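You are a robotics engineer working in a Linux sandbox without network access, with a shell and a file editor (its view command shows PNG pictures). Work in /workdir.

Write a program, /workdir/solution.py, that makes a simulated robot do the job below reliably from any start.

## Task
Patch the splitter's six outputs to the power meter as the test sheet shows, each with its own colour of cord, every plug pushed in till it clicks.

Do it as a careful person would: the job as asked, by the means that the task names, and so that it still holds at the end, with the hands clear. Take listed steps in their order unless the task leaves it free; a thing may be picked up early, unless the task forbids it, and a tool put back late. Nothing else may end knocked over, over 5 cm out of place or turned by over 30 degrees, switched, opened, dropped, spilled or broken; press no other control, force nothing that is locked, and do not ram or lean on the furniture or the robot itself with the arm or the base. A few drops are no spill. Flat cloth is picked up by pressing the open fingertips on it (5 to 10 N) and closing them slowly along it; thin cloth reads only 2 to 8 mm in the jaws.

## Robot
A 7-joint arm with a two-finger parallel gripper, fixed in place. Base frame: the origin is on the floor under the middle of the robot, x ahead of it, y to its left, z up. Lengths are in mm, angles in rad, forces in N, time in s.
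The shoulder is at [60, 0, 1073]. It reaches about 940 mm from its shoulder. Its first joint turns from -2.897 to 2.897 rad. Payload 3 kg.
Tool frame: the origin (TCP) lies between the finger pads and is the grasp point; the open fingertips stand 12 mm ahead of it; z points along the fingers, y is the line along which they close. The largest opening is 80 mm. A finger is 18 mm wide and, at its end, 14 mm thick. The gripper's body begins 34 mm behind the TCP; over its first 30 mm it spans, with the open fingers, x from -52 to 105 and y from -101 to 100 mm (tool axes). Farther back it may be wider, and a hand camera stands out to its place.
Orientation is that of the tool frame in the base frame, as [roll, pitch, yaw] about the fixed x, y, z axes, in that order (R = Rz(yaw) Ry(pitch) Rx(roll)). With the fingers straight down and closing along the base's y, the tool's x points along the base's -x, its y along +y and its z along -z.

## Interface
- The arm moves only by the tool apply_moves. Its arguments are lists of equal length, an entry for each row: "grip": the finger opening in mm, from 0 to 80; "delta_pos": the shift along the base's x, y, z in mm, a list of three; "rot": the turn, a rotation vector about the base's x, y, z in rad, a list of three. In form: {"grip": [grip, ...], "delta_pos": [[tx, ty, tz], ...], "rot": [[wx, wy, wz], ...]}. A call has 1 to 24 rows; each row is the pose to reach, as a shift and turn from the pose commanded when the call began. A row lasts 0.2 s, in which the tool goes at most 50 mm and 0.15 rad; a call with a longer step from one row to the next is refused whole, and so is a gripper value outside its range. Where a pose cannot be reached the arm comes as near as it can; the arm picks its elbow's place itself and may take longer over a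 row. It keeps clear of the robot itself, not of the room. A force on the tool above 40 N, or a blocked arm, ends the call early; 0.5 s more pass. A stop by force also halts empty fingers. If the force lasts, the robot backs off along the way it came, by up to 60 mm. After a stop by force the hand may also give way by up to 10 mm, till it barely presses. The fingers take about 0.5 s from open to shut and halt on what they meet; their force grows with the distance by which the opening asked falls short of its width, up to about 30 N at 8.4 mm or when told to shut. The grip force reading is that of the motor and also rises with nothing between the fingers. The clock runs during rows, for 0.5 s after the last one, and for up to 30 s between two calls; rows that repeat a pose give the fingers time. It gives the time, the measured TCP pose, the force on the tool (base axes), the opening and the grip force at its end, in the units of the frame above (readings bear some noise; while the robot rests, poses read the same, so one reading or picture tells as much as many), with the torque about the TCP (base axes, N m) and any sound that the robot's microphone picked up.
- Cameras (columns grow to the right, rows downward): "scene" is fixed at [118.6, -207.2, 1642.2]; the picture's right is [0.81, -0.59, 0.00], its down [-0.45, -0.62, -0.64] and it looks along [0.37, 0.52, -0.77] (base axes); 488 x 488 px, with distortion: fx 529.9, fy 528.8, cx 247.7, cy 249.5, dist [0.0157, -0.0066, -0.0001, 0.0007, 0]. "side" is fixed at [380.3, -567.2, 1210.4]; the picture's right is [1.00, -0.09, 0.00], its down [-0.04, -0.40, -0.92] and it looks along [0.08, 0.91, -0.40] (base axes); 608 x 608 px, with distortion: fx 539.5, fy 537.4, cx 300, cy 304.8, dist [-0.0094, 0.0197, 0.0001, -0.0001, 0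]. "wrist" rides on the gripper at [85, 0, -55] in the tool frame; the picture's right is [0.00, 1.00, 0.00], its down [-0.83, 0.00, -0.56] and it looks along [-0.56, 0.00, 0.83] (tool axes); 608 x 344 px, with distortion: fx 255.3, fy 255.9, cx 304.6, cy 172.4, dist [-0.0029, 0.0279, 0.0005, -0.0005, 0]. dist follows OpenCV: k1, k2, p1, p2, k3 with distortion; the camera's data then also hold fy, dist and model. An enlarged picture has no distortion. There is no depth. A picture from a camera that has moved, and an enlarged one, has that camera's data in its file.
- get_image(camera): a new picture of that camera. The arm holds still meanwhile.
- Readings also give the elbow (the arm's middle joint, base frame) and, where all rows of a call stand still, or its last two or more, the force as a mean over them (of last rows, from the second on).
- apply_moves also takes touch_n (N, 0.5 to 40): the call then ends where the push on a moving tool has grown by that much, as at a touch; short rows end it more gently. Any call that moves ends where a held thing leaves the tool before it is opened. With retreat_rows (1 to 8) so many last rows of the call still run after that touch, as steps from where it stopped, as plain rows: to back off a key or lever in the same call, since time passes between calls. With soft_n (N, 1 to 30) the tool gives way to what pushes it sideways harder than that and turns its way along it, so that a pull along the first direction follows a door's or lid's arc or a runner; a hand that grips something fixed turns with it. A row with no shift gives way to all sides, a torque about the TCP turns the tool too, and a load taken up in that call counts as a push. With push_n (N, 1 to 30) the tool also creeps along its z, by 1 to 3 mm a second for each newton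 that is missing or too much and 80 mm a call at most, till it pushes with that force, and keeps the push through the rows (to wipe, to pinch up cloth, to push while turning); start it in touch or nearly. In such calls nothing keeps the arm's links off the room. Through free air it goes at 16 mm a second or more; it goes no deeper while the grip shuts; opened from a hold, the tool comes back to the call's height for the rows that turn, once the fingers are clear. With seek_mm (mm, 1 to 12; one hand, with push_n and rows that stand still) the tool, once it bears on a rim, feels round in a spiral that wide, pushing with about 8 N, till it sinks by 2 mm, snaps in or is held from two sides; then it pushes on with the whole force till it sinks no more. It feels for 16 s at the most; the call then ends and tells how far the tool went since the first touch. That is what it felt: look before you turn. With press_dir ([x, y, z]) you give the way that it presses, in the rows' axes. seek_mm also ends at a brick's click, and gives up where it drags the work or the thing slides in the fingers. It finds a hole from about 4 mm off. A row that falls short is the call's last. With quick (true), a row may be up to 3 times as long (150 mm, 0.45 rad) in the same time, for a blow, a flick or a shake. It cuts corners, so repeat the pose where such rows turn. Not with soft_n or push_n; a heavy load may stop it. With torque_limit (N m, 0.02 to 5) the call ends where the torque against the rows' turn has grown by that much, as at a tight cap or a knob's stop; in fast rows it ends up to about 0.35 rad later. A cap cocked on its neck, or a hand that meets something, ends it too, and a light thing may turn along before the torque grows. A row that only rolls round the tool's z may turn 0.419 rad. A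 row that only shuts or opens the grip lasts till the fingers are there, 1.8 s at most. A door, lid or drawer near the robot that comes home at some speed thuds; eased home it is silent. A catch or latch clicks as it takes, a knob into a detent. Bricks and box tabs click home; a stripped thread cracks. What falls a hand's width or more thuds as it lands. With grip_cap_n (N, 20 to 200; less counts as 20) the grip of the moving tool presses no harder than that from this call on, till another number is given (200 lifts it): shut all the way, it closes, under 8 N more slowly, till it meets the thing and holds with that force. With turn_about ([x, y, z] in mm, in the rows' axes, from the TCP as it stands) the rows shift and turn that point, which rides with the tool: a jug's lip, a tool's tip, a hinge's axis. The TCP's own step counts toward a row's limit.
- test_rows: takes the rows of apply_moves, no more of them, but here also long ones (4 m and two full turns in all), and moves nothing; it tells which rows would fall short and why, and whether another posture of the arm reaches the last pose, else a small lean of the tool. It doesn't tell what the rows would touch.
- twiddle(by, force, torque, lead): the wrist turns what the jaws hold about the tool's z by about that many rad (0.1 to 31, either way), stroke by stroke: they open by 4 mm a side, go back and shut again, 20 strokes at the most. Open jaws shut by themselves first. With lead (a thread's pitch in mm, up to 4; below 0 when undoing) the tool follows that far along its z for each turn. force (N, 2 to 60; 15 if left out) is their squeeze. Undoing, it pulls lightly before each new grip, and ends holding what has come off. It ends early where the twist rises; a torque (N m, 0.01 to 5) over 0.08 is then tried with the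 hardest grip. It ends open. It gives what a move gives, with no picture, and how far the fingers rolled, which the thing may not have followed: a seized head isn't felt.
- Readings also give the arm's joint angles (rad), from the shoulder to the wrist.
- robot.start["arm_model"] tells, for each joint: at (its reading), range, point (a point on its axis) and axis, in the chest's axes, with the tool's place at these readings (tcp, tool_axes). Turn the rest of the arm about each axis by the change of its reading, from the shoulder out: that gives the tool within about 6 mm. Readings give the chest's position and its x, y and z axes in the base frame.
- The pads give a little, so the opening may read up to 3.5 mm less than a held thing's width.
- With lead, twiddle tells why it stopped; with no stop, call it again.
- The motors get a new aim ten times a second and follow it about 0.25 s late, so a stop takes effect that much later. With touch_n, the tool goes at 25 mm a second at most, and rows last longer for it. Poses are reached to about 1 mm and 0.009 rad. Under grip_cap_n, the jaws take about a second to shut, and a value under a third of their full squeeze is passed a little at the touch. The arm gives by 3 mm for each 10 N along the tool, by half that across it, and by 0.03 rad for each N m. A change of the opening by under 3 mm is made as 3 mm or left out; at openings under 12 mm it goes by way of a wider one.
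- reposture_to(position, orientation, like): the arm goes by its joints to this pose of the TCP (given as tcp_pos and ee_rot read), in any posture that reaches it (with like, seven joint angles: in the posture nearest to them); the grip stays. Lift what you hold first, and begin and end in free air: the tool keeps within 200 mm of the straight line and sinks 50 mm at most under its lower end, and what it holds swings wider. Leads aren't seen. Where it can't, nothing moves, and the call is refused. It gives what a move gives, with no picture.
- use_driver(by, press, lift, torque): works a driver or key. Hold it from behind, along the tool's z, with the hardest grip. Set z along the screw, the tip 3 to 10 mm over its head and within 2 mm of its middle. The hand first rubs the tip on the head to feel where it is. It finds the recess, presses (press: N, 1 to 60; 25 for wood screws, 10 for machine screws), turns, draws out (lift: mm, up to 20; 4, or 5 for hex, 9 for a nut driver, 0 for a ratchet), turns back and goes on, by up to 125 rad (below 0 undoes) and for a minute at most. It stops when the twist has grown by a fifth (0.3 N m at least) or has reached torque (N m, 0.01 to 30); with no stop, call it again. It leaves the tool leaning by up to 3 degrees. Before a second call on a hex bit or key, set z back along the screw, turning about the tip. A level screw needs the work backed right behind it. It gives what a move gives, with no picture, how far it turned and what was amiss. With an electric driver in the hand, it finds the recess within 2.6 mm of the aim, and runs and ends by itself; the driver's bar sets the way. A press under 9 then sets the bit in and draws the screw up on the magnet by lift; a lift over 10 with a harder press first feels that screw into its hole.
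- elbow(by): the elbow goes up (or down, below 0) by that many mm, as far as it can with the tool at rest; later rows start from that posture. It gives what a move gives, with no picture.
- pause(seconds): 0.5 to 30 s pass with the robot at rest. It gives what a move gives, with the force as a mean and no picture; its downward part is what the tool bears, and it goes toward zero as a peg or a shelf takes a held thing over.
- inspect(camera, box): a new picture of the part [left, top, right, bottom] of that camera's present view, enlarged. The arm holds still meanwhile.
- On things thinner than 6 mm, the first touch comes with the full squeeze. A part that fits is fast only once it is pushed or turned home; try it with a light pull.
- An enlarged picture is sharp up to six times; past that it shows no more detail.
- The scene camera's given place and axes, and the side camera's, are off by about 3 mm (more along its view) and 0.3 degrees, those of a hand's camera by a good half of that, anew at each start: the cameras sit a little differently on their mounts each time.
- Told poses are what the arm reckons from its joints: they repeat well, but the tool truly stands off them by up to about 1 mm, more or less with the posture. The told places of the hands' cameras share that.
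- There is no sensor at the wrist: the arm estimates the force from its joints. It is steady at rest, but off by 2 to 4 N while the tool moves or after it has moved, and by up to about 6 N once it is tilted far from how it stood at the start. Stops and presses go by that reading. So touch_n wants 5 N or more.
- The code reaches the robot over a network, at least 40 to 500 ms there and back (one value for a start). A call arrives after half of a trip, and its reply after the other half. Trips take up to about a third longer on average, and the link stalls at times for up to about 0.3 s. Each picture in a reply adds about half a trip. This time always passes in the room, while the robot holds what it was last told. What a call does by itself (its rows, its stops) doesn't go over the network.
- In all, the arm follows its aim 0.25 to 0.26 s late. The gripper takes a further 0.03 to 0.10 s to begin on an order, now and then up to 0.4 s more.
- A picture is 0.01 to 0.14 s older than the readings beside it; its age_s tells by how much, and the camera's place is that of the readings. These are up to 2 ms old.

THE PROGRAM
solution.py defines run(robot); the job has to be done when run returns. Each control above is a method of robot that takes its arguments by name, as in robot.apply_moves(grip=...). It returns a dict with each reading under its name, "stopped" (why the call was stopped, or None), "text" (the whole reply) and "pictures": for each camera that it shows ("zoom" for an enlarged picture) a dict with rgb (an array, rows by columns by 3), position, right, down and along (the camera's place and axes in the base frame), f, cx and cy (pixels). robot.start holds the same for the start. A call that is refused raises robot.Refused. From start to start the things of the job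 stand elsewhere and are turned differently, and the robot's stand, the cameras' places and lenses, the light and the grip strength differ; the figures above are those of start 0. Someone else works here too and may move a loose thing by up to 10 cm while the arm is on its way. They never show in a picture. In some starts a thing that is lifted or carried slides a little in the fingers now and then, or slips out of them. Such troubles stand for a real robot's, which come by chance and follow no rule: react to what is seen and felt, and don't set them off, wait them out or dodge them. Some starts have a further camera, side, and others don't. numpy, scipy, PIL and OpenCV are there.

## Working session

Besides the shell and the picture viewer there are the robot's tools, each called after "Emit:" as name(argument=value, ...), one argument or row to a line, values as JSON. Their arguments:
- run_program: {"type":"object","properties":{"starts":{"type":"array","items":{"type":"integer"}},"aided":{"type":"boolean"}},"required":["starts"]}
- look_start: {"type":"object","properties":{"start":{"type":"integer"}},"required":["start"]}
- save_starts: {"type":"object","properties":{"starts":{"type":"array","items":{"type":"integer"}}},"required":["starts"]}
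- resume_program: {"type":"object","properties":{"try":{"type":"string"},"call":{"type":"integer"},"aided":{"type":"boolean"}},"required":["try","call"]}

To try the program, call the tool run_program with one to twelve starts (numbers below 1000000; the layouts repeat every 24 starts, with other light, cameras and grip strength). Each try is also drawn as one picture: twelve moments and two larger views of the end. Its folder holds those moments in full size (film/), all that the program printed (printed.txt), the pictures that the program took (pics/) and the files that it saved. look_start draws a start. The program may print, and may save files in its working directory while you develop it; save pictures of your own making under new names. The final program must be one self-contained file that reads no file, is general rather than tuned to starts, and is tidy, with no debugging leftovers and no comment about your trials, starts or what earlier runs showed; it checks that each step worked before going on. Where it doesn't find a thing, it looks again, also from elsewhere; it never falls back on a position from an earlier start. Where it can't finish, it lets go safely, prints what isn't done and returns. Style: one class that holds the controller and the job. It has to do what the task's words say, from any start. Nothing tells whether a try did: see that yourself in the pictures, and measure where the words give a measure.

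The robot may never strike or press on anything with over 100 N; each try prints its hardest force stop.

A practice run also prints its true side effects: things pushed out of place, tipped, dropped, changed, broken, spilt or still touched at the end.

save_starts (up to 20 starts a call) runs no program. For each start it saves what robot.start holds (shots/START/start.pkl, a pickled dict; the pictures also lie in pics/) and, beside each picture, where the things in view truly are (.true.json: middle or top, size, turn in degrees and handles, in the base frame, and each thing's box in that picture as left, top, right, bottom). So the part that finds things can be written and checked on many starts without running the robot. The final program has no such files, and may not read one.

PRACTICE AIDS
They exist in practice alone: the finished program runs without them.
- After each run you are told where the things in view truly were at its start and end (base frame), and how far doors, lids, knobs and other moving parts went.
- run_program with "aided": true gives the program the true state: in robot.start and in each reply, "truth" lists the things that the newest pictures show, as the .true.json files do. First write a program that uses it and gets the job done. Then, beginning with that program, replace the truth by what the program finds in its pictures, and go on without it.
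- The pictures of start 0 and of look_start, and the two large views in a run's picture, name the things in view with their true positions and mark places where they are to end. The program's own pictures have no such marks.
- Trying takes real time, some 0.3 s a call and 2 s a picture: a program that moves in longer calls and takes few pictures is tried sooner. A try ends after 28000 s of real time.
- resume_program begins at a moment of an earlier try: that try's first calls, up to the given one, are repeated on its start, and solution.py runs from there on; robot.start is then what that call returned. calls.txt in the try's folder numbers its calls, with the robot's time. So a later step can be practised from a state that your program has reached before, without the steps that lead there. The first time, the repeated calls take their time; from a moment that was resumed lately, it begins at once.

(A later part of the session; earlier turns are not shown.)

```bash
cd /workdir && sed -n 420,860p main.py
```

```text
    # ------------------------------------------------------------------ the boxes

    @staticmethod
    def greenness(view):
        red, green, blue = view.rgb.transpose(2, 0, 1)
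        return np.clip(green - np.maximum(red, blue), -3, 40)

    def fit_row(self, view, centre, heading):
        """Fit the six green socket frames to a picture, beginning at a guess."""
        across, up = (grid.ravel() for grid in np.meshgrid(np.arange(-14.5, 15), np.arange(-10.5, 11)))
        frame = ((abs(across) < 11) & (abs(up) < 5)) | ((abs(across) < 8) & (abs(up) < 7.5))
        frame &= (abs(across) > 5.5) | (abs(up) > 5)
        weights = np.tile(frame / frame.sum() - ~frame / (~frame).sum(), 6) / 6
        across = (across + self.PITCH * (np.arange(6)[:, None] - 2.5)).ravel()
        up = np.tile(up, 6)
        green = self.greenness(view)
        guess = np.append(centre, 100 * heading)
        scale = view.matrix[0, 0] / np.linalg.norm(centre - view.eye)

        def misfit(values):
            points = values[:3] + np.outer(across, self.right(values[3] / 100)) + np.outer(up, UP)
            return -weights @ self.sample(image, self.project(view, points))

        for blur in (3.0, 0.6):
            image = cv2.GaussianBlur(green, (0, 0), max(blur * scale, 0.6))
            simplex = np.vstack([guess, guess + np.eye(4) * blur * 1.5])
            result = minimize(misfit, guess, method='Nelder-Mead',
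                              options={'initial_simplex': simplex, 'xatol': 0.03, 'fatol': 0.003})
            guess = result.x
        box = SimpleNamespace(centre=guess[:3], heading=guess[3] / 100, score=-result.fun)
        between = np.array([self.socket(box, index + 0.5) for index in range(5)])
        box.light = np.median(self.sample(view.rgb.mean(2), self.project(view, between)))
        return box

    def find_rows(self, view):
        """Rows of six sockets in a picture; their pitch gives their distance."""
        green = self.greenness(view)
        spots = cv2.GaussianBlur(green, (0, 0), 2.5) - cv2.GaussianBlur(green, (0, 0), 6)
        rows, columns = np.nonzero(spots == cv2.dilate(spots, np.ones((7, 7), np.uint8)))
        strongest = np.argsort(-spots[rows, columns])[:150]
        rays = self.rays(view, np.c_[columns, rows][strongest])
        rays = rays[rays[:, 2] < -0.2]
        rays /= -rays[:, 2:]
        first, last = (index.ravel() for index in np.indices((len(rays), len(rays))))
        span = rays[last] - rays[first]
        drop = 5 * self.PITCH / np.maximum(np.linalg.norm(span, axis=1), 1e-6)
        heading = np.arctan2(span[:, 0], -span[:, 1])
        centre = view.eye + (rays[first] + rays[last]) / 2 * drop[:, None]
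        facing = np.sum((centre - view.eye) * self.ahead(heading), 1)
        keep = (drop > 120) & (drop < 650) & (facing > 0.25 * drop)
        if self.table is not None:
            keep &= abs(centre[:, 2] - self.table - self.SOCKET_HEIGHT) < 0.12 * drop
        centre, heading = centre[keep], heading[keep]
        score = self.score_rows(view, centre, heading)
        found = []
        for index in np.argsort(-score)[:12]:
            if score[index] > 3.5 and all(self.rows_apart(view, centre[index], box.centre) for box in found):
                found.append(self.fit_row(view, centre[index], heading[index]))
        return [box for box in found if box.score > 3]

    def score_rows(self, view, centres, headings):
        """How clearly six green spots stand out at each of these guesses."""
        stations = self.PITCH * np.arange(-3, 3.1, 0.5)[:, None] + np.outer(np.arange(13) % 2, [-6, 0, 6])
        points = centres[:, None, None] + stations[None, :, :, None] * self.right(headings)[:, None, None]
        level = self.sample(cv2.GaussianBlur(self.greenness(view), (0, 0), 1.2), self.project(view, points)).mean(2)
        contrast = np.sqrt(np.maximum(level[:, 1::2] - np.maximum(level[:, :-1:2], level[:, 2::2]), 0))
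        return contrast.mean(1) + np.sort(contrast, 1)[:, 1]

    def refit(self, view, box):
        """Fit a box's sockets anew, also where it has been shifted or turned."""
        across, depth, turn = (grid.ravel() for grid in np.meshgrid(
            np.arange(-60, 61, 5), np.arange(-42, 43, 6), np.radians(np.arange(-15, 16, 3))))
        centres = box.centre + np.outer(across, self.right(box.heading)) + np.outer(depth, self.ahead(box.heading))
        best = np.argsort(-self.score_rows(view, centres, box.heading + turn))[:3]
        guesses = [(box.centre, box.heading), *zip(centres[best], box.heading + turn[best])]
        return max((self.fit_row(view, *guess) for guess in guesses),
                   key=lambda fit: fit.score - 0.06 * np.linalg.norm(fit.centre - box.centre))

    @staticmethod
    def rows_apart(view, one, other):
        """Whether two row centres lie on clearly different lines of sight."""
        one, other = one - view.eye, other - view.eye
        return np.linalg.norm(np.cross(one, other)) / np.linalg.norm(one) > 130

    def face_view(self, box):
        """A close picture of a box's front."""
        self.grip = 80.0
        self.travel(box.centre - self.ahead(box.heading) * 85 + UP * 100, box.heading, self.FACE_LEAN)
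        return self.picture()

    def measure_box(self, guess):
        """Measure a box that was seen from afar."""
        view = self.face_view(guess)
        fits = [self.fit_row(view, box.centre, box.heading) for box in (guess, *self.find_rows(view))
                if np.linalg.norm(box.centre - guess.centre) < 150]
        return max(fits, key=lambda fit: fit.score)

    def remeasure(self, box):
        """Bring a box's place up to date; returns the picture of its front."""
        for across, depth in ((0, 0), (0, -40), (0, 40), (70, 0), (-70, 0)):
            guess = SimpleNamespace(heading=box.heading, centre=(
                box.centre + self.right(box.heading) * across + self.ahead(box.heading) * depth))
            view = self.face_view(guess)
            fit = self.refit(view, guess)
            if fit.score > 4:
                box.centre, box.heading = fit.centre, fit.heading
                print('remeasured', box.centre.round(1), np.degrees(box.heading).round(1), round(fit.score, 1), 'moved', np.linalg.norm((self.box_middle(box) - box.origin)[:2]).round(1))  # DBG
                return view
        raise RuntimeError('a box was lost from sight')

    def locate_boxes(self):
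        """Look round from above for the two boxes, beginning where the scene camera points."""
        scene = self.robot.start['pictures']['scene']
        drop = scene['position'][2] - (self.SHOULDER[2] - 300)
        middle = self.azimuth(np.array(scene['position']) - np.array(scene['along']) * drop / scene['along'][2])
        found = []
        for offset, reach in ((0, 400), (0.35, 330), (-0.35, 330), (0, 500), (0.9, 400), (-0.9, 400)):
            start, swing = self.azimuth(self.pos), self.wrap(middle + offset - self.azimuth(self.pos))
            for share in np.linspace(0, 1, int(abs(swing) / 0.7) + 2)[1:]:
                azimuth = start + share * swing
                self.move(self.SHOULDER + self.ahead(azimuth) * reach + UP * 50, azimuth, 0.0)
            view = self.picture()
            if self.gains is None:
                self.gains = view.gains
            for guess in self.find_rows(view):
                if any(np.linalg.norm(guess.centre - box.centre) < 200 for box in found):
                    continue
                box = self.measure_box(guess)
                if box.score > 7:
                    found.append(box)
                    self.table = np.mean([box.centre[2] for box in found]) - self.SOCKET_HEIGHT
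            if len(found) >= 2:
                self.boxes = sorted(sorted(found, key=lambda box: -box.score)[:2], key=lambda box: box.light)
                for box in self.boxes:
                    box.origin = self.box_middle(box)
                    print('box', box.centre.round(1), np.degrees(box.heading).round(1), round(box.score, 1))  # DBG
                return
        raise RuntimeError('the splitter and the meter were not found')

    def box_middle(self, box):
        return box.centre + self.ahead(box.heading) * self.BOX_DEPTH / 2

    def proudness(self, box, neighbour):
        """How far the neighbour stands ahead of a box's front, within the hand's width of its sockets."""
        front = neighbour.centre + np.outer(np.linspace(-0.5, 0.5, 66) * self.BOX_WIDTH,
                                            self.right(neighbour.heading)) - box.centre
        near = abs(front @ self.right(box.heading)) < 2.5 * self.PITCH + 106
        return np.max(-front[near] @ self.ahead(box.heading), initial=-np.inf)

    def plan_nudge(self, box, neighbour):
        """Where to push a box's front, and how far, to line it up with the least shift of its middle."""
        inward = np.sign((neighbour.centre - box.centre) @ self.right(box.heading))
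        plans = []
        for across in inward * self.PITCH * np.arange(-1, 4):
            arm = self.right(box.heading) * across
            for push in np.arange(3.0, 70.0, 2.0):
                heading = box.heading + push * across / (134 ** 2 + across ** 2)
                moved = SimpleNamespace(heading=heading, centre=(
                    box.centre + arm + self.ahead(box.heading) * push - self.right(heading) * across))
                shift = np.linalg.norm(self.box_middle(moved) - box.origin)
                proud = max(self.proudness(neighbour, moved), self.proudness(moved, neighbour))
                if shift < self.NUDGE_LIMIT:
                    plans.append((10 * max(proud - self.PROUD_LIMIT + 4, 0) + shift, across, push))
        return min(plans)[1:] if plans else None

    def make_room(self):
        """Ease a box back where it would keep the hand from its neighbour's inner sockets."""
        for _ in range(3):
            end = max((0, 1), key=lambda end: self.proudness(self.boxes[1 - end], self.boxes[end]))
            box, neighbour = self.boxes[end], self.boxes[1 - end]
            proud = self.proudness(neighbour, box)
            if proud < self.PROUD_LIMIT or self.snags[end] or all((colour, 1 - end) in self.plugged for colour in self.sheet):
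                return
            plan = self.plan_nudge(box, neighbour)
            print('proud', round(proud, 1), plan)  # DBG
            if plan is None:
                return
            across, push = plan
            forward = self.ahead(box.heading)
            touch = box.centre + self.right(box.heading) * across - forward * 14 + UP * 22
            self.grip = 60.0
            if not self.come_over(touch - forward * 30, box.heading, self.LEAN):
                return
            self.move(touch - forward * 30)
            self.move(touch + forward * 5, step=3, touch_n=5)
            self.move(self.pos + forward * (push + 7), step=2, touch_n=32)
            self.move(self.pos - forward * 40)
            box.centre = box.centre + forward * push / 2
            self.remeasure(box)

    # ------------------------------------------------------------------ the test sheet

    @staticmethod
    def against_paper(view):
        """A picture of the sheet, given against the white of its paper."""
        size = int(view.matrix[0, 0] / 26) * 2 + 1
        paper = cv2.morphologyEx(cv2.blur(view.rgb.min(2), (3, 3)), cv2.MORPH_CLOSE, np.ones((size, size), np.uint8))
        return view.rgb / np.maximum(paper, 60)[..., None]

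    @staticmethod
    def find_bars(ink):
        """The left and right ends of the six bars in an upside-down mask of ink, top row first, or None."""
        for step, length in ((cv2.MORPH_CLOSE, 5), (cv2.MORPH_OPEN, 17)):
            ink = cv2.morphologyEx(np.uint8(ink), step, np.ones((1, length), np.uint8))
        _, labels, stats, centres = cv2.connectedComponentsWithStats(ink)
        width = stats[:, cv2.CC_STAT_WIDTH]
        wide = np.nonzero((width > 55) & (width < 150) & (stats[:, cv2.CC_STAT_HEIGHT] < 0.3 * width))[0]
        for one in wide:
            stack = wide[(abs(centres[wide, 0] - centres[one, 0]) < 14) & (abs(width[wide] / width[one] - 1) < 0.2)]
            stack = stack[np.argsort(-centres[stack, 1])]
            for bars in (stack[first:first + 6] for first in range(len(stack) - 5)):
                pitch = -np.diff(centres[bars, 1])
                if np.ptp(pitch) < 0.5 * pitch.mean():
                    pixels = [np.argwhere(labels == bar)[:, ::-1] for bar in bars]
                    return np.array([[bar[abs(bar[:, 0] - end) < 4].mean(0)
                                      for end in (bar[:, 0].max(), bar[:, 0].min())] for bar in pixels])
        return None

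    @staticmethod
    def glyph_likeness(ink, glyph):
        """How well a character matches somewhere in a patch of ink."""
        drawn = cv2.putText(np.zeros((160, 160), np.uint8), glyph, (20, 130), cv2.FONT_HERSHEY_SIMPLEX, 4, 255, 14)
        left, top, wide, high = cv2.boundingRect(drawn)
        drawn = drawn[top:top + high, left:left + wide].astype(np.float32)
        shapes = [cv2.resize(drawn, (round(height * stretch * wide / high), height), interpolation=cv2.INTER_AREA)
                  for height in (19, 21, 23, 25) for stretch in (0.8, 0.95, 1.1)]
        return max(cv2.matchTemplate(ink, cv2.GaussianBlur(np.pad(shape, 3), (0, 0), 1), cv2.TM_CCOEFF_NORMED).max()
                   for shape in shapes)

    def decipher(self, image, bars):
        """Read each bar's colour, output and channel; None if one of them is unclear."""
        plan = np.float32([(end, 30 + 32 * row) for row in range(6) for end in (60, 230)])
        sheet = cv2.warpPerspective(image, cv2.findHomography(bars.reshape(-1, 2), plan)[0], (290, 220))
        rows = [sheet[10 + 32 * row:51 + 32 * row] for row in range(6)]
        labels = [row[12:29, 110:180].reshape(-1, 3) for row in rows]
        tints = self.tints(np.array([label[np.argsort(np.ptp(label, axis=1))[-350:]].mean(0) for label in labels]))
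        scores = [np.transpose(list(tints.values()))]
        for glyphs, columns in (('123456', slice(8, 56)), ('ABCDEF', slice(236, 284))):
            scores.append(np.array([[self.glyph_likeness(1 - row[:, columns].mean(2), glyph) for glyph in glyphs]
                                    for row in rows]))
        picks = [linear_sum_assignment(-score)[1] for score in scores]
        if any(score[range(6), pick].min() < least for score, pick, least in zip(scores, picks, (0.2, 0.7, 0.75))):
            return None
        return {list(tints)[colour]: (output, channel) for colour, output, channel in zip(*picks)}

    def read_sheet(self):
        """Read the sheet that stands behind the boxes, from as many places as it takes."""
        self.grip = 80.0
        for back, across, height in ((210, 0, 430), (150, 0, 400), (180, -70, 450), (180, 70, 380), (260, 0, 450)):
            self.travel(self.work_point(back, across) + UP * height, self.work_heading(), np.radians(40))
            image = self.against_paper(self.picture())
            for level in (0.8, 0.86, 0.73):
                bars = self.find_bars(image.min(2) < level)
                sheet = None if bars is None else self.decipher(image, bars)
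                if sheet:
                    self.sheet = sheet
                    print('sheet:', ', '.join(f'{output + 1} {colour} {"ABCDEF"[channel]}'
                                              for colour, (output, channel) in sheet.items()))
                    return
        raise RuntimeError('the test sheet could not be read')

    # ------------------------------------------------------------------ cords on the table

    def tints(self, rgb):
        """How well each pixel, given against the table's white, matches each colour of cord."""
        red, green, blue = np.moveaxis(rgb, -1, 0)
        hue = np.degrees(np.arctan2(0.866 * (green - blue), red - (green + blue) / 2))
        chroma = np.ptp(rgb, axis=-1)
        tints = {colour: np.minimum(chroma / full, 1) * np.exp(-0.5 * (((hue - mid + 180) % 360 - 180) / width) ** 2)
                 for colour, (mid, width, full) in self.COLOURS.items()}
        bright = np.clip((chroma / np.maximum(1.03 - rgb.min(-1), 0.05) - 0.62) / 0.25, 0, 1)
        tints['orange'] *= bright
        tints['brown'] *= 1 - bright
        return tints

    def open_view(self, view):
        """Mask of the picture that the fingers, the boxes and the seated plugs leave free."""
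        half = self.reply['grip_width'] / 2
        solids = [self.pos + self.rot.apply([(x, side * (half + y), z) for x in (-12, 12) for y, z in (
            (-2, 14), (17, 14), (-2, -30), (30, -30))]) for side in (-1, 1)]
        for box in self.boxes:
            solids.append(np.array([self.at_height(
                box.centre + self.right(box.heading) * side * (self.BOX_WIDTH / 2 + 2) + self.ahead(box.heading) * deep,
                high) for side in (-1, 1) for deep in (-2, self.BOX_DEPTH) for high in (8, self.BOX_HEIGHT + 2)]))
        for colour, end in self.plugged:
            heading = self.boxes[end].heading
            solids.append(np.array([
                self.socket_for(colour, end) + self.right(heading) * side - self.ahead(heading) * out + UP * high
                for side in (-8, 8) for out in (0, self.SEATED_LENGTH) for high in (-8, 7)]))
        mask = np.ones(view.rgb.shape[:2], np.uint8)
        for solid in solids:
            corners = np.clip(self.project(view, solid), -5000, 5000).astype(np.int32)
            cv2.fillConvexPoly(mask, cv2.convexHull(corners), 0)
        return mask.astype(np.float32)

    def chart(self, view, centre, half):
        """A plan of the table round a point, a pixel to the millimetre, sorted by colour of cord."""
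        origin = self.at_height(centre - half, self.PLUG_AXIS)
        grid = (origin, np.eye(3)[0], np.eye(3)[1], (2 * half, 2 * half))
        seen = self.rectify(view, self.open_view(view), *grid) > 0.99
        rgb = cv2.GaussianBlur(self.rectify(view, view.rgb, *grid), (0, 0), 0.6)
        grey = np.where(seen, rgb.mean(2), 180)
        white = cv2.medianBlur(np.clip(grey * 0.8, 30, 255).astype(np.uint8), 35) / np.float32(0.8)
        rgb = np.where(seen[..., None], rgb / white[..., None], 1).astype(np.float32)
        tints = self.tints(rgb)
        # A brown plug's glossy top can be as bright as an orange cord, but not as an orange plug.
        bodies = cv2.morphologyEx(np.uint8(tints['orange'] + tints['brown'] > 0.3), cv2.MORPH_OPEN, np.ones((5, 5)))
        dull = bodies * (cv2.dilate(np.ptp(rgb, axis=2) + 0.6 * rgb.min(2), np.ones((9, 9))) < 0.95)
        tints['brown'] = np.minimum(tints['brown'] + 1.7 * dull * tints['orange'], 1).astype(np.float32)
        tints['orange'] *= 1 - dull
        wires = np.max(list(tints.values()), axis=0) > 0.25
        return SimpleNamespace(origin=origin, eye=view.eye, rgb=rgb, seen=seen, white=white, tints=tints, wires=wires)

    def read_chart(self, chart, layer, points):
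        return self.sample(layer.astype(np.float32, copy=False), (points - chart.origin)[..., :2])

    def match_plug(self, chart, colour, centre, heading):
        """Match a plug's coloured outline near a point; returns the likeness and the best centre."""
        forward, right = self.ahead(heading), self.right(heading)
        sight = (centre - chart.eye) / (chart.eye[2] - centre[2])
        slant = np.array([sight @ forward, sight @ right])
        template = np.zeros((4 * 23, 4 * 67), np.uint8)
        for outline, half_height in ((((-3, 4.5), (17, 4.5)), 4), (((-25, 2), (-3, 3.5)), 1), (((-40, 1.5), (-25, 1.5)), 0)):
            corners = [np.array([along + 35.5, side * wide + 11.5]) + level * half_height * slant
                       for along, wide in outline for side in (-1, 1) for level in (-1, 1)]
            cv2.fillConvexPoly(template, cv2.convexHull(np.round(np.array(corners) * 4 - 0.5).astype(np.int32)), 255)
        template = cv2.GaussianBlur(cv2.resize(template, (67, 23), interpolation=cv2.INTER_AREA) / np.float32(255),
                                    (0, 0), 0.9)
        corner = centre - forward * 51 - right * 16 - chart.origin
        patch = cv2.warpAffine(chart.tints[colour], np.c_[forward[:2], right[:2], corner[:2]], (99, 33),
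                               flags=cv2.INTER_LINEAR | cv2.WARP_INVERSE_MAP)
        likeness = np.nan_to_num(cv2.matchTemplate(patch, template, cv2.TM_CCOEFF_NORMED))
        row, column = np.unravel_index(likeness.argmax(), likeness.shape)
        return likeness[row, column], centre + forward * (column - 16) + right * (row - 5)

    def find_plugs(self, chart):
        """The plugs that lie in a chart."""
        plugs = []
        for colour, tint in chart.tints.items():
            solid = cv2.GaussianBlur(tint, (0, 0), 3.5)
            rows, columns = np.nonzero((solid > 0.4) & (solid == cv2.dilate(solid, np.ones((19, 19), np.uint8))))
            for index in np.argsort(-solid[rows, columns])[:14]:
                centre = chart.origin + [columns[index], rows[index], 0]
                heading = 0.0
                for turns in (np.arange(0, 360, 10), np.arange(-6, 7, 2), (-1, 0, 1)):
                    fits = [(*self.match_plug(chart, colour, centre, heading + turn), heading + turn)
                            for turn in np.radians(turns)]
                    likeness, centre, heading = max(fits, key=lambda fit: fit[0])
                plug = SimpleNamespace(colour=colour, centre=centre, heading=self.wrap(heading), likeness=likeness,
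                                       chart=chart)
                body = self.read_chart(chart, tint, self.patch(centre, heading, (0, 14), (0, 2))).mean()
                nose = self.read_chart(chart, tint, self.patch(centre, heading, (21, 26), (0, 2))).mean()
                around = self.patch(centre, heading, (-22, 26), (0, 7))
                if (likeness > 0.62 and body > 0.4 and nose < 0.6 * body
                        and self.read_chart(chart, chart.seen, around).mean() > 0.9
                        and self.read_chart(chart, chart.white, around).mean() > 90):
                    plugs.append(plug)
        return sorted(plugs, key=lambda plug: -plug.likeness)

    def patch(self, centre, heading, along, across):
        """Points a millimetre apart within a range along a line and a range on both sides of it."""
        sides = np.arange(across[0], across[1] + 0.5)
        along, across = np.meshgrid(np.arange(along[0], along[1] + 0.5), np.append(-sides[::-1], sides))
        return centre + along[..., None] * self.ahead(heading) + across[..., None] * self.right(heading)

    def open_ends(self, colour):
        return [end for end in (0, 1) if (colour, end) not in self.plugged]

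    def missing(self):
        """How many plugs are neither seated nor seen."""
        return 2 * len(self.sheet) - len(self.plugged) - len(self.loose)

    def table_margin(self, point):
        """How far a point lies inside the table's edge."""
        return np.inf if self.area is None else cv2.pointPolygonTest(self.area, (point[0], point[1]), True)

    def outline_table(self, charts):
        corners = [self.socket(box, index)[:2] for box in self.boxes for index in (-1, 6)]
        for chart in charts:
            top = cv2.morphologyEx(np.uint8(chart.seen & (chart.white > 158)), cv2.MORPH_OPEN, np.ones((21, 21)))
            outlines = cv2.findContours(top, cv2.RETR_EXTERNAL, cv2.CHAIN_APPROX_SIMPLE)[0]
            if outlines:
                corners += list(max(outlines, key=cv2.contourArea)[:, 0] + chart.origin[:2])
        self.area = cv2.convexHull(np.float32(corners))

    def is_credible(self, plug):
        """A doubtful outline counts only where a plug is expected, or when nothing better is left."""
        misses = sum(np.linalg.norm(plug.centre - place) < 10 for place in self.misses)
        if plug.likeness < 0.95 and (self.table_margin(plug.centre) < -5 or misses > 1):
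            return False
        for old in self.loose:
            distance = np.linalg.norm(old.centre - plug.centre) if old.colour == plug.colour else np.inf
            if (distance < 8 and abs(self.wrap(old.heading - plug.heading)) < 0.26
                    or distance < 120 and not old.likeness and plug.likeness > 0.78):
                return True
        return plug.likeness > self.least_likeness

    def is_gone(self, chart, plug):
        """Whether a chart shows bare table where a plug lay."""
        body = self.patch(plug.centre, plug.heading, (-3, 17), (0, 3))
        return (self.read_chart(chart, chart.seen, body).min() > 0.9
                and self.read_chart(chart, chart.tints[plug.colour], body).mean() < 0.15)

    def look(self, point, height, heading, half):
        """Chart the table round a point and bring the list of loose plugs up to date."""
        chart = self.chart(self.aim_at(point, height, heading), point, half)
        chart.plugs = [plug for plug in self.find_plugs(chart) if self.is_credible(plug)]
        kept = [plug for plug in self.loose if not self.is_gone(chart, plug) and all(
            other.colour != plug.colour or np.linalg.norm(other.centre - plug.centre) > 25 for other in chart.plugs)]
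        kept.sort(key=lambda plug: -np.linalg.norm(plug.centre - point))
        sure = [plug for plug in chart.plugs if plug.likeness > self.SURE_LIKENESS]
        self.loose = []
        for plug in sure + sorted(kept + chart.plugs[len(sure):], key=lambda plug: -min(plug.likeness, self.SURE_LIKENESS)):
            alike = [other for other in self.loose if other.colour == plug.colour]
            if (len(alike) < len(self.open_ends(plug.colour))
                    and all(np.linalg.norm(plug.centre - other.centre) > 25 for other in alike)
                    and all(np.linalg.norm(plug.centre - other.centre) > 6 for other in self.loose)):
                self.loose.append(plug)
        return chart

    def survey(self):
        """Look over the table in front of the boxes till all loose plugs are found."""
        stations = [(170, across, 350, 0.0) for across in (-270, 0, 270)]
        stations += [(20, side * 380, 300, -side * 0.85) for side in (1, -1)]
        stations += [(back, across * side, 250, 0.4 * side) for back, side in ((90, 1), (260, -1))
                     for across in (-390, -130, 130, 390)]
        charts = []
        for back, across, height, turn in stations:
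            if self.area is None and len(charts) == 3:
                self.outline_table(charts)
                self.loose = [plug for plug in self.loose if plug.likeness > 0.95 or self.table_margin(plug.centre) > -5]
            if self.area is not None and not self.missing():
                break
            charts.append(self.look(self.work_point(back, across), height, self.work_heading() + turn, height))
        print('survey', round(self.reply['time']), 'missing', self.missing(), [(plug.colour, *plug.centre[:2].round().astype(int).tolist(), round(np.degrees(plug.heading)), round(float(plug.likeness), 2), round(self.table_margin(plug.centre))) for plug in self.loose])  # DBG

    def trace(self, chart, plug, length=400):
        """Follow a cord from its plug, also where it is hidden; gives its points every 5 mm."""
        tint = np.where(chart.seen, cv2.GaussianBlur(chart.tints[plug.colour], (0, 0), 0.8), 0.1)
        points = plug.centre - np.outer(np.arange(5, 26, 5), self.ahead(plug.heading))
```

```bash
cd /workdir && sed -n 860,1290p main.py
```

```text
        points = plug.centre - np.outer(np.arange(5, 26, 5), self.ahead(plug.heading))
        paths, headings, scores = points[None], np.full((1, 5), plug.heading), np.zeros(1)
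        bends = np.radians(np.arange(-18, 19, 6))
        for _ in range(5, length // 5):
            heading = (headings[:, -1:] + bends).ravel()
            parent = np.repeat(np.arange(len(paths)), len(bends))
            point = paths[parent, -1] - 5 * self.ahead(heading)
            fresh = np.linalg.norm(paths[parent, :-4] - point[:, None], axis=2).min(1) > 6
            score = (scores[:, None] - 1.5 * bends ** 2).ravel() + self.read_chart(chart, tint, point) * fresh
            order = np.argsort(-score)
            cells = np.round(np.c_[point[order, :2] / 1.5, heading[order] * 6])
            best = order[np.sort(np.unique(cells, axis=0, return_index=True)[1])[:250]]
            paths = np.concatenate([paths[parent[best]], point[best, None]], 1)
            headings, scores = np.c_[headings[parent[best]], heading[best]], score[best]
        seen = self.read_chart(chart, chart.seen, paths[0]) > 0.5
        found = seen & (self.read_chart(chart, tint, paths[0]) > 0.12)
        count = np.cumsum(2 * found - seen.astype(int))[::-1].argmax()
        smooth = np.convolve(np.pad(headings[0], (1, 2), mode='edge'), np.ones(4) / 4, 'valid')
        return [SimpleNamespace(distance=5.0 * (index + 1), point=paths[0, index], heading=smooth[index],
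                                found=found[index]) for index in range(len(found) - count)]

    def examine(self, expected):
        """Look closely at a plug; returns it with its surroundings, or None if it is not there."""
        heading = self.work_heading()
        side = np.sign((expected.centre - self.work_point(0, 0)) @ self.right(heading))
        for back, turn in ((0, 0.0), (70, side * 0.5)):
            chart = self.look(expected.centre - self.ahead(heading) * back, 250, heading + turn, 280)
            alike = [plug for plug in self.loose if plug.colour == expected.colour and plug.chart is chart
                     and np.linalg.norm(plug.centre - expected.centre) < 120]
            if alike:
                break
        else:
            alike = [plug for plug in self.loose if plug is expected and plug.chart and plug.likeness > 0.9]
        if not alike:
            print('not there', expected.colour, expected.centre.round(), round(float(expected.likeness), 2))  # DBG
            self.misses.append(expected.centre)
            self.forget(expected)
            return None
        plug = min(alike, key=lambda plug: np.linalg.norm(plug.centre - expected.centre))
        plug.cord = self.trace(plug.chart, plug)
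        plug.others = self.foreign(plug.chart, plug)
        plug.key = plug.colour, self.destination(plug)
        return plug

    def sight_far_cord(self, plug):
        """Note the pieces of a plug's cord that show farther along the boxes' fronts."""
        across = (plug.centre - self.work_point(0, 0)) @ self.right(self.work_heading())
        plug.chart = self.look(self.work_point(90, across - np.copysign(330, across)), 280, self.work_heading(), 280)
        own = cv2.GaussianBlur(plug.chart.tints[plug.colour], (0, 0), 0.8) > 0.3
        points = plug.chart.origin + np.argwhere(own[None])[::15, ::-1]
        plug.cord = [SimpleNamespace(point=point, distance=np.linalg.norm(point - plug.centre), found=True)
                     for point in points]
        plug.others = np.float32(plug.chart.wires & (cv2.dilate(np.uint8(own), np.ones((5, 5))) == 0))

    def forget(self, plug):
        self.loose = [other for other in self.loose if other is not plug]

    def expect_at(self, plug, point):
        """Note where a plug that was moved should lie now."""
        plug.centre, plug.likeness = self.at_height(point, self.PLUG_AXIS), 0.0

    def foreign(self, chart, plug):
        """The chart's cords and plugs, less this plug and its cord."""
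        own = np.zeros(chart.wires.shape, np.uint8)
        line = np.array([plug.centre] + [piece.point for piece in plug.cord])
        cv2.polylines(own, [np.round(line - chart.origin)[:, :2].astype(np.int32)], False, 1, 7)
        body = self.patch(plug.centre, plug.heading, (-18, 22), (0, 7)).reshape(-1, 3)
        cv2.fillConvexPoly(own, cv2.convexHull(np.round(body - chart.origin)[:, :2].astype(np.int32)), 1)
        return (chart.wires & (own == 0)).astype(np.float32)

    def destination(self, plug):
        """The index of the box that a plug is to go into."""
        ends = self.open_ends(plug.colour)
        mates = [other.centre for other in self.loose if other.colour == plug.colour and other is not plug]
        offset = plug.centre - (mates[0] if mates else self.work_point(0, 0))
        return ends[0] if len(ends) == 1 else int(offset @ (self.boxes[1].centre - self.boxes[0].centre) > 0)

    # ------------------------------------------------------------------ bringing a plug within reach

    def clutter(self, plug, centre, heading, along, across):
        """Area of other cords within a patch on each side of a line."""
        values = self.read_chart(plug.chart, plug.others, self.patch(centre, heading, along, across))
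        return values[:len(values) // 2].sum(), values[len(values) // 2:].sum()

    def blockers(self, plug, centre, heading, opening=OPENING):
        """The other plugs that the fingers would come down on."""
        blockers = []
        for other in self.loose:
            offset = other.centre + np.outer(np.arange(-15, 26, 5), self.ahead(other.heading)) - centre
            along, across = offset @ self.ahead(heading), abs(offset @ self.right(heading))
            if other is not plug and np.any((along > -12) & (along < 16) & (across < opening / 2 + 19)):
                blockers.append(other)
        return blockers

    def accessible(self, point, heading, lean=LEAN, margin=5.0):
        pos = self.at_height(point, self.tip_drop(lean))
        return self.in_reach(pos, heading, lean) and self.clearance(pos, heading, lean) > margin

    def is_walled_in(self, plug):
        return self.clearance(self.at_height(plug.centre, self.tip_drop(self.LEAN)), plug.heading, self.LEAN) <= 5

    def is_crossed(self, plug, front=26):
        """Whether another cord runs over or under the plug, up to that far ahead of its centre."""
        return min(self.clutter(plug, plug.centre, plug.heading, (-12, front), (8, 12))) > 5

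    def is_crowded(self, plug):
        return sum(self.clutter(plug, plug.centre, plug.heading, (-10, 8), (8, 25))) > 6

    def may_go(self, plug, point, distance):
        """Whether the cord's place that far from the plug may be brought to a point."""
        spans = [np.linalg.norm(point - self.socket_for(colour, end))
                 for colour, end in self.plugged if colour == plug.colour]
        return distance + max(spans, default=0) < self.CORD_SPAN and self.table_margin(point) > 35

    def list_picks(self, plug):
        """The step that takes a plug straight to its socket, if the hand can get at it."""
        if not self.accessible(plug.centre, plug.heading):
            return []
        cost = 45 * self.is_crossed(plug, 10) + 60 * len(self.blockers(plug, plug.centre, plug.heading))
        return [SimpleNamespace(kind='pick', act=self.plug_in, cost=cost + 150 * (plug.key in self.rolled),
                                distance=0.0, heading=plug.heading, lean=self.LEAN, roll=0.0)]

    def body_hold(self, plug, flip, lean, cost):
        """A way to take a plug by its body, or None if the hand can't get there."""
        point, heading = plug.centre + self.ahead(plug.heading) * 3, plug.heading + flip
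        if not self.accessible(point, heading, lean, 4):
            return None
        cost += 60 * (self.is_crossed(plug, 10) + len(self.blockers(plug, point, heading)))
        return SimpleNamespace(kind='body', act=self.relay, cost=cost, distance=-3.0, point=point, along=plug.heading,
                               heading=heading, flip=flip, lean=lean, roll=0.0, opening=self.OPENING)

    def list_body_holds(self, plug):
        """The ways to take a plug by its body for laying it elsewhere."""
        ways = (0, self.LEAN, 40), (0, self.STEEP, 50), (np.pi, self.LEAN, 70), (np.pi, self.STEEP, 70)
        return [hold for hold in (self.body_hold(plug, *way) for way in ways) if hold]

    def cord_hold(self, plug, piece, skew, flip, lean):
        """A way to pinch a piece of a plug's cord, or None if the hand can't get there."""
        heading, opening = piece.heading + skew + flip, 16 + 9 * abs(np.tan(skew))
        point = piece.point + self.ahead(heading) * 2 * np.sin(lean)
        if not piece.found or not self.accessible(point, heading, lean, 4):
            return None
        wires = sum(self.clutter(plug, point, heading, (-8, 5), (3, opening / 2 + 15)))
        cost = (20 + piece.distance / 3 + 35 * skew ** 2 + min(6 * wires, 90) + 30 * bool(flip)
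                + 100 * len(self.blockers(plug, point, heading, opening)) + 10 * (lean != self.LEAN))
        return SimpleNamespace(kind='cord', act=self.relay, cost=cost, distance=piece.distance, point=point,
                               along=piece.heading, heading=heading, flip=flip, lean=lean, roll=0.0, opening=opening)

    def list_cord_holds(self, plug):
        """The ways to take a plug by its cord for laying it elsewhere."""
        holds = [self.cord_hold(plug, piece, skew, flip, lean) for piece in plug.cord[7:16] + plug.cord[16::2]
                 for skew in np.radians((0, 20, -20, 40, -40, 60, -60))
                 for flip in (0, np.pi) for lean in (self.LEAN, self.STEEP)]
        return [hold for hold in holds if hold]

    def list_rolls(self, plug):
        """The step that tips a plug off its side, first toward the boxes, the next time the other way."""
        hold = self.body_hold(plug, 0, self.BACK_LEAN, -130)
        if hold is None or plug.key not in self.rolled:
            return []
        roll = np.copysign(self.TIP_ROLL, self.wrap(plug.heading - self.work_heading()))
        hold.kind, hold.act, hold.roll = 'roll', self.turn_over, roll * (-1) ** self.tries[(*plug.key, 'roll')]
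        return [hold]

    def list_rakes(self, plug):
        """The places where the shut fingertips can be set down between a box and a plug's cord."""
        line = [SimpleNamespace(distance=-7.0, point=plug.centre + self.ahead(plug.heading) * 7)]
        line += [piece for piece in plug.cord if piece.found]
        points = np.array([piece.point for piece in line])
        widths = np.interp([piece.distance for piece in line], (0, 25), (4.5, 1.5))
        rakes = []
        for piece in line:
            heading = self.nearest_box(piece.point).heading
            beside = abs((points - piece.point) @ self.right(heading)) < 17
            edge = np.max(((points - piece.point) @ self.ahead(heading) + widths)[beside])
            for gap, lean, cost in ((8, self.RAKE_LEAN, 15), (8, self.LEAN, 20), (5, self.LEAN, 30), (2.5, self.LEAN, 60)):
                point = piece.point + self.ahead(heading) * (edge + gap + 2.6)
                if edge < 25 and self.box_gap(point[None])[0] < 130 and self.accessible(point, heading, lean, 3):
                    cost += min(3 * sum(self.clutter(plug, point, heading, (-4, 8), (0, 14))), 50)
                    rakes.append(SimpleNamespace(
                        kind='rake', act=self.rake, cost=cost + 0.4 * abs(piece.distance - 55), distance=piece.distance,
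                        point=point, end=self.end_of_rake(plug, point, heading, piece.distance), heading=heading,
                        lean=lean))
                    break
        return rakes

    def end_of_rake(self, plug, point, heading, distance):
        stroke = np.clip(140 - self.box_gap(point[None])[0] + max(distance - 55, 0), 45, 220)
        while stroke > 30 and not self.may_go(plug, point - self.ahead(heading) * stroke, min(distance, 100)):
            stroke -= 10
        return point - self.ahead(heading) * stroke

    def list_sweeps(self, plug):
        """The strokes of the shut fingertips along a plug's side that push another plug out of the way."""
        sweeps = []
        for other in self.blockers(plug, plug.centre, plug.heading):
            nose = other.centre + self.ahead(other.heading) * self.PLUG_HALF_LENGTH - plug.centre
            way = -self.ahead(plug.heading) * np.copysign(1, np.cos(other.heading - plug.heading))
            out = self.right(plug.heading) * np.copysign(1, (nose - 17 * self.ahead(other.heading)) @ self.right(plug.heading))
            point, end = plug.centre + out * 20.5 + way * (nose @ way - 20), plug.centre + out * 25 + way * 32
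            sweeps += [SimpleNamespace(kind='sweep', act=lambda _, step, other=other: self.rake(other, step),
                                       cost=25 + 10 * flip, distance=0.0, point=point, end=end,
                                       heading=plug.heading + flip, lean=self.STEEP) for flip in (0, np.pi)
                       if all(self.accessible(place, plug.heading + flip, self.STEEP, 4) for place in (point, end))]
        return sweeps

    def list_drags(self, plug):
        """The step that draws a plug from a box with the shut fingertips pressed on it."""
        heading = self.nearest_box(plug.centre).heading
        point = plug.centre + self.ahead(plug.heading) * 7 + self.ahead(heading) * 3.5
        pos = self.at_height(point, self.tip_drop(self.DRAG_LEAN) + 2 * self.PLUG_AXIS)
        if not (self.in_reach(pos, heading, self.DRAG_LEAN) and self.clearance(pos, heading, self.DRAG_LEAN) > 2):
            return []
        return [SimpleNamespace(kind='drag', act=self.drag, cost=75, distance=0.0, point=pos, heading=heading,
                                lean=self.DRAG_LEAN)]

    def choose_spot(self, plug, hold):
        """Where to bring the hand so that a plug held close lies clear and within reach."""
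        chart = plug.chart
        room = cv2.distanceTransform((chart.seen & (plug.others == 0)).astype(np.uint8), cv2.DIST_L2, 3)
        shifts = np.stack(np.meshgrid(np.arange(-200, 201, 10), np.arange(-200, 201, 10), 0), -1).reshape(-1, 3)
        shifts = shifts[self.box_gap(plug.centre + shifts) > 100]
        length = np.linalg.norm(shifts, axis=1)
        spots = []
        for heading in self.work_heading() + np.radians(np.arange(-90, 91, 15)):
            outline = np.array([self.ahead(heading) * along + self.right(heading) * across
                                for along in (-14, -3, 8, 20, 30) for across in (-20, -10, 0, 10, 20)])
            free = self.read_chart(chart, room, (plug.centre + shifts)[:, None] + outline).min(1)
            costs = (length / 4 + np.maximum(shifts @ self.ahead(hold.along), 0) / 2 + 60 * (length < 35)
                     + 25 * abs(self.wrap(heading - hold.along)) + 12 * np.maximum(12 - free, 0) + 100 * (free < 3))
            spots += [(cost, plug.centre + shift, heading) for cost, shift in zip(costs, shifts)]
        leans = (self.LEAN, self.BACK_LEAN) if plug.key in self.rolled else (self.LEAN,)
        for _, centre, heading in sorted(spots, key=lambda spot: spot[0])[:6000]:
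            hand = centre - self.ahead(heading) * hold.distance
            if (self.table_margin(centre) > 60 and 345 < self.radius(centre) < 790
                    and self.may_go(plug, hand, hold.distance)
                    and all(self.accessible(centre, heading, lean, 25) for lean in leans)
                    and self.accessible(hand, heading + hold.flip, hold.lean, 10)
                    and self.clearance(self.at_height(centre, self.TIP_HEIGHT), heading, self.LEAN, hold.roll) > 10):
                return hand, heading + hold.flip
        return None

    def choose_tow(self, plug, hold):
        """Where to bring the hand so that a cord held far from its plug draws it out to the open table."""
        hands = np.array([self.work_point(back, across) for back in range(120, 301, 30) for across in range(-330, 331, 30)])
        offsets = plug.centre - hands
        lengths = np.linalg.norm(offsets, axis=1)
        centres = hands + offsets * np.minimum(hold.distance / lengths, 1)[:, None]
        costs = (0.3 * np.linalg.norm(hands - hold.point, axis=1) - np.minimum(self.box_gap(centres), 140)
                 - np.minimum(lengths - hold.distance, 90))
        for hand in hands[np.argsort(costs)]:
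            if (np.linalg.norm(hand - hold.point) > 40 and self.radius(hand) > 320
                    and self.may_go(plug, hand, hold.distance) and self.accessible(hand, hold.heading, hold.lean, 10)):
                return hand, hold.heading
        return None

    def relay(self, plug, hold):
        """Take a plug or its cord and lay it elsewhere; tells whether the arm could try."""
        towing, by_body = hold.distance > 80, hold.kind != 'cord'
        spot = (self.choose_tow if towing else self.choose_spot)(plug, hold)
        if spot is None:
            return False
        hand, heading = spot
        floor = self.tip_drop(hold.lean)
        self.grip = hold.opening
        print('  relay d', hold.distance, 'cost', round(hold.cost), 'at', hold.point[:2].round(), round(np.degrees(hold.heading)), 'skew', round(np.degrees(self.wrap(hold.heading - hold.along))), 'lean', round(np.degrees(hold.lean)), 'to', hand[:2].round(), round(np.degrees(heading)), hold.kind)  # DBG
        if not self.come_over(self.at_height(hold.point, floor), hold.heading, hold.lean,
                              [(self.at_height(hand, floor + 5), heading, hold.lean)]):
            return False
        height = self.lower(hold.point, hold.heading, hold.lean, self.OVER_CORDS if by_body else 0)
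        print('  height', round(height, 1))  # DBG
        if height > (7 if by_body else 3.5):
            self.rise()
            return True
        self.set_grip(0.0)
        print('  width', self.reply['grip_width'])  # DBG
        arrived = (self.draw_back(hold.along, 45 if self.is_crossed(plug) else 3)
                   and self.convey(self.at_height(hand, floor + 22), heading))
        trail = (plug.centre - self.pos) if towing else self.ahead(self.heading - hold.flip)
        self.expect_at(plug, self.pos + trail * hold.distance / np.linalg.norm(trail))
        if arrived and hold.roll:
            self.tip_over(hold.roll)
            self.rolled.discard(plug.key)
        else:
            self.put_down()
        return True

    def draw_back(self, heading, distance):
        """Lift what the fingers hold just off the table, drawing it back from under what lies on it."""
        back = self.pos - self.ahead(heading) * distance + UP * 6
        return self.creep(back if self.clearance(back, self.heading, self.lean) > 3 else self.pos + UP * 6)

    def tip_over(self, roll):
        """Stand the held plug up on its boot and let it sink sideways; the bend in its cord keeps it turned."""
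        if self.move(self.pos, lean=self.DRAG_LEAN, touch_n=12):
            self.move(self.at_height(self.pos, self.TIP_HEIGHT), roll=roll, touch_n=12)
        print('  tip', self.reply['stopped'], round(np.degrees(self.lean)), round(np.degrees(self.roll)), self.reply['grip_width'])  # DBG
        self.set_grip(40.0)
        self.move(self.at_height(self.pos, self.TRAVEL_HEIGHT), roll=self.roll)
        self.move(self.pos)

    def turn_over(self, plug, hold):
        """Tip a plug over and take it up with the hand rolled the other way; tells whether the arm could try."""
        if not self.relay(plug, hold):
            return False
        plug = self.examine(plug)
        for step in self.list_picks(plug) if plug else ():
            step.roll = -np.copysign(self.GRASP_ROLL, hold.roll)
            self.plug_in(plug, step)
        return True

    def convey(self, goal, heading):
        """Bring what the fingers hold to a pose, by a way that keeps the hand clear."""
        start, start_heading, lean = self.pos, self.heading, self.lean
        turn = self.turn_between(start, start_heading, goal, heading)
        away = -self.ahead(self.work_heading())
        least = min(self.clearance(start, start_heading, lean) - 1, 6)

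        def is_clear(via, part):
            legs = ((start, via, 0, part), (via, goal, part, 1))
            return all(self.clearance(begin + share * (end - begin),
                                      start_heading + turn * (first + share * (last - first)), lean) > least
                       for begin, end, first, last in legs for share in np.linspace(0.1, 1, 10))

        middle = (start + goal) / 2 + UP * 10
        detours = [(middle, 0.5), (start + away * 50 + UP * 20, 0.0), (middle + away * 40 + UP * 25, 0.5),
                   (start + away * 90 + UP * 40, 0.3), (middle + away * 80 + UP * 50, 0.5)]
        via, part = next((detour for detour in detours if is_clear(*detour)),
                         (self.at_height(start, self.TRAVEL_HEIGHT), 0.0))
        return self.creep(via, start_heading + turn * part, lean) and self.creep(goal, heading, lean)

    def put_down(self):
        """Lower what the fingers hold to the table, let go and rise."""
        floor = self.at_height(self.pos, self.tip_drop(self.lean) + 5)
        if self.clearance(floor, self.heading, self.lean) > 2:
            self.move(floor, step=6, touch_n=7)
        self.set_grip(self.OPENING)
        self.rise()

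    def rake(self, plug, step):
        """Set the shut fingertips down by a plug or its cord and push it along; tells whether the arm could try."""
        start, end = (self.at_height(point, self.tip_drop(step.lean)) for point in (step.point, step.end))
        way = (end - start) / np.linalg.norm(end - start)
        print('  ' + step.kind, 'd', step.distance, 'cost', round(step.cost), 'at', start[:2].round(), 'stroke', round(np.linalg.norm(end - start)))  # DBG
        self.grip = 0.0
        if not self.come_over(start, step.heading, step.lean, [(end, step.heading, step.lean)]):
            return False
        height = self.lower(start, step.heading, step.lean)
        print('  height', round(height, 1))  # DBG
        if height < 9:
            if height > 1.8:
                self.rows(np.outer(np.arange(9), way * 2.5) - UP)
            self.creep(end + UP * 0.9)
            self.move(self.pos - way * 4 + UP * 12)
            self.expect_at(plug, plug.centre + (end - start) / 2)
        self.rise()
        return True

    def drag(self, plug, step):
        """Press on a plug and draw it away from the boxes; tells whether the arm could try."""
        back = -self.ahead(step.heading)
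        self.grip = 0.0
        if not self.come_over(step.point, step.heading, self.DRAG_LEAN):
            return False
        height = self.lower(step.point, step.heading, self.DRAG_LEAN)
        print('  drag height', round(height, 1))  # DBG
        if height < 14 and self.may_go(plug, step.point + back * 64, 0):
            self.rows(np.outer(np.arange(1, 17), back * 4), push_n=5, press_dir=(-UP).tolist())
            self.expect_at(plug, plug.centre + back * 30)
        self.rise()
        return True

    # ------------------------------------------------------------------ plugging in

    def holding(self):
        return 6.2 < self.reply['grip_width'] < 9.4

    def staging(self, box, index):
        return self.at_height(self.socket(box, index) - self.ahead(box.heading) * 70, self.CARRY_HEIGHT)

    def grasp(self, plug, high, roll=0.0):
        """Shut the fingers on a plug's body, unless they come down on something; returns their opening."""
        height = self.lower(plug.centre - self.ahead(plug.heading) * (0 if high or roll else 3), plug.heading,
                            self.LEAN, self.OVER_CORDS if high else 0, roll)
        width = self.set_grip(0.0) if height < self.OVER_CORDS + 1.6 else self.grip
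        print('  pick', 'high' if high else 'deep', round(height, 1), width, 'table', round(self.table, 1), roll or '')  # DBG
        return width

    def pick(self, plug, roll):
        """Take a plug by its body, with the hand rolled if it stands on an edge; returns how it is held, or None."""
        floor = self.at_height(plug.centre, self.tip_drop(self.LEAN))
        rolls = [side for side in (self.GRASP_ROLL, -self.GRASP_ROLL)
                 if self.clearance(floor, plug.heading, self.LEAN, side) > 5]
        if roll in rolls:
            self.grip = self.NARROW
            width = self.grasp(plug, False, roll)
        else:
            width = self.grasp(plug, self.is_crowded(plug) or self.is_crossed(plug))
        for other in rolls if 9.4 <= width < 11.5 else ():
            if not self.holding() and other != roll:
                self.set_grip(self.NARROW)
                width = self.grasp(plug, False, other)
        if not self.holding():
            if width < 6:
                self.misses.append(plug.centre)
        elif width < np.median(self.widths) - 0.45 - abs(self.roll) and self.tries[(*plug.key, 'roll')] % 4 < 3:
            self.rolled.add(plug.key)
        else:
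            return SimpleNamespace(
                nose=self.PLUG_HALF_LENGTH - (self.pos - plug.centre) @ self.ahead(plug.heading), width=width,
                level=self.pos[2] + self.SOCKET_HEIGHT - self.PLUG_AXIS + 0.2 - 5 * abs(self.roll))
        self.set_grip(self.OPENING)
        self.rise()
        return None

    def carry(self, plug, box, index):
        """Bring the held plug in front of its socket."""
        if self.is_crossed(plug) and not self.draw_back(self.heading, 30):
            return False
        lifted = self.at_height(self.pos, 55)
        if self.clearance(lifted - self.ahead(self.heading) * 15, self.heading, self.LEAN) > 5:
            lifted -= self.ahead(self.heading) * 15
        return (self.creep(lifted) and self.holding() and self.convey(self.staging(box, index), box.heading)
                and self.holding())

    def sight_plug(self, view, held):
        """How far the held plug's axis lies to the right of the TCP and below it."""
        right = self.right(self.heading)
        corner = self.pos + self.ahead(self.heading) * (held.nose - 8) + UP * 2 - right * 8
        front = self.rectify(view, view.rgb, corner, right / 10, -UP / 10, (161, 200))
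        chroma = np.ptp(front[:, 60:100].mean(1), axis=1)
```

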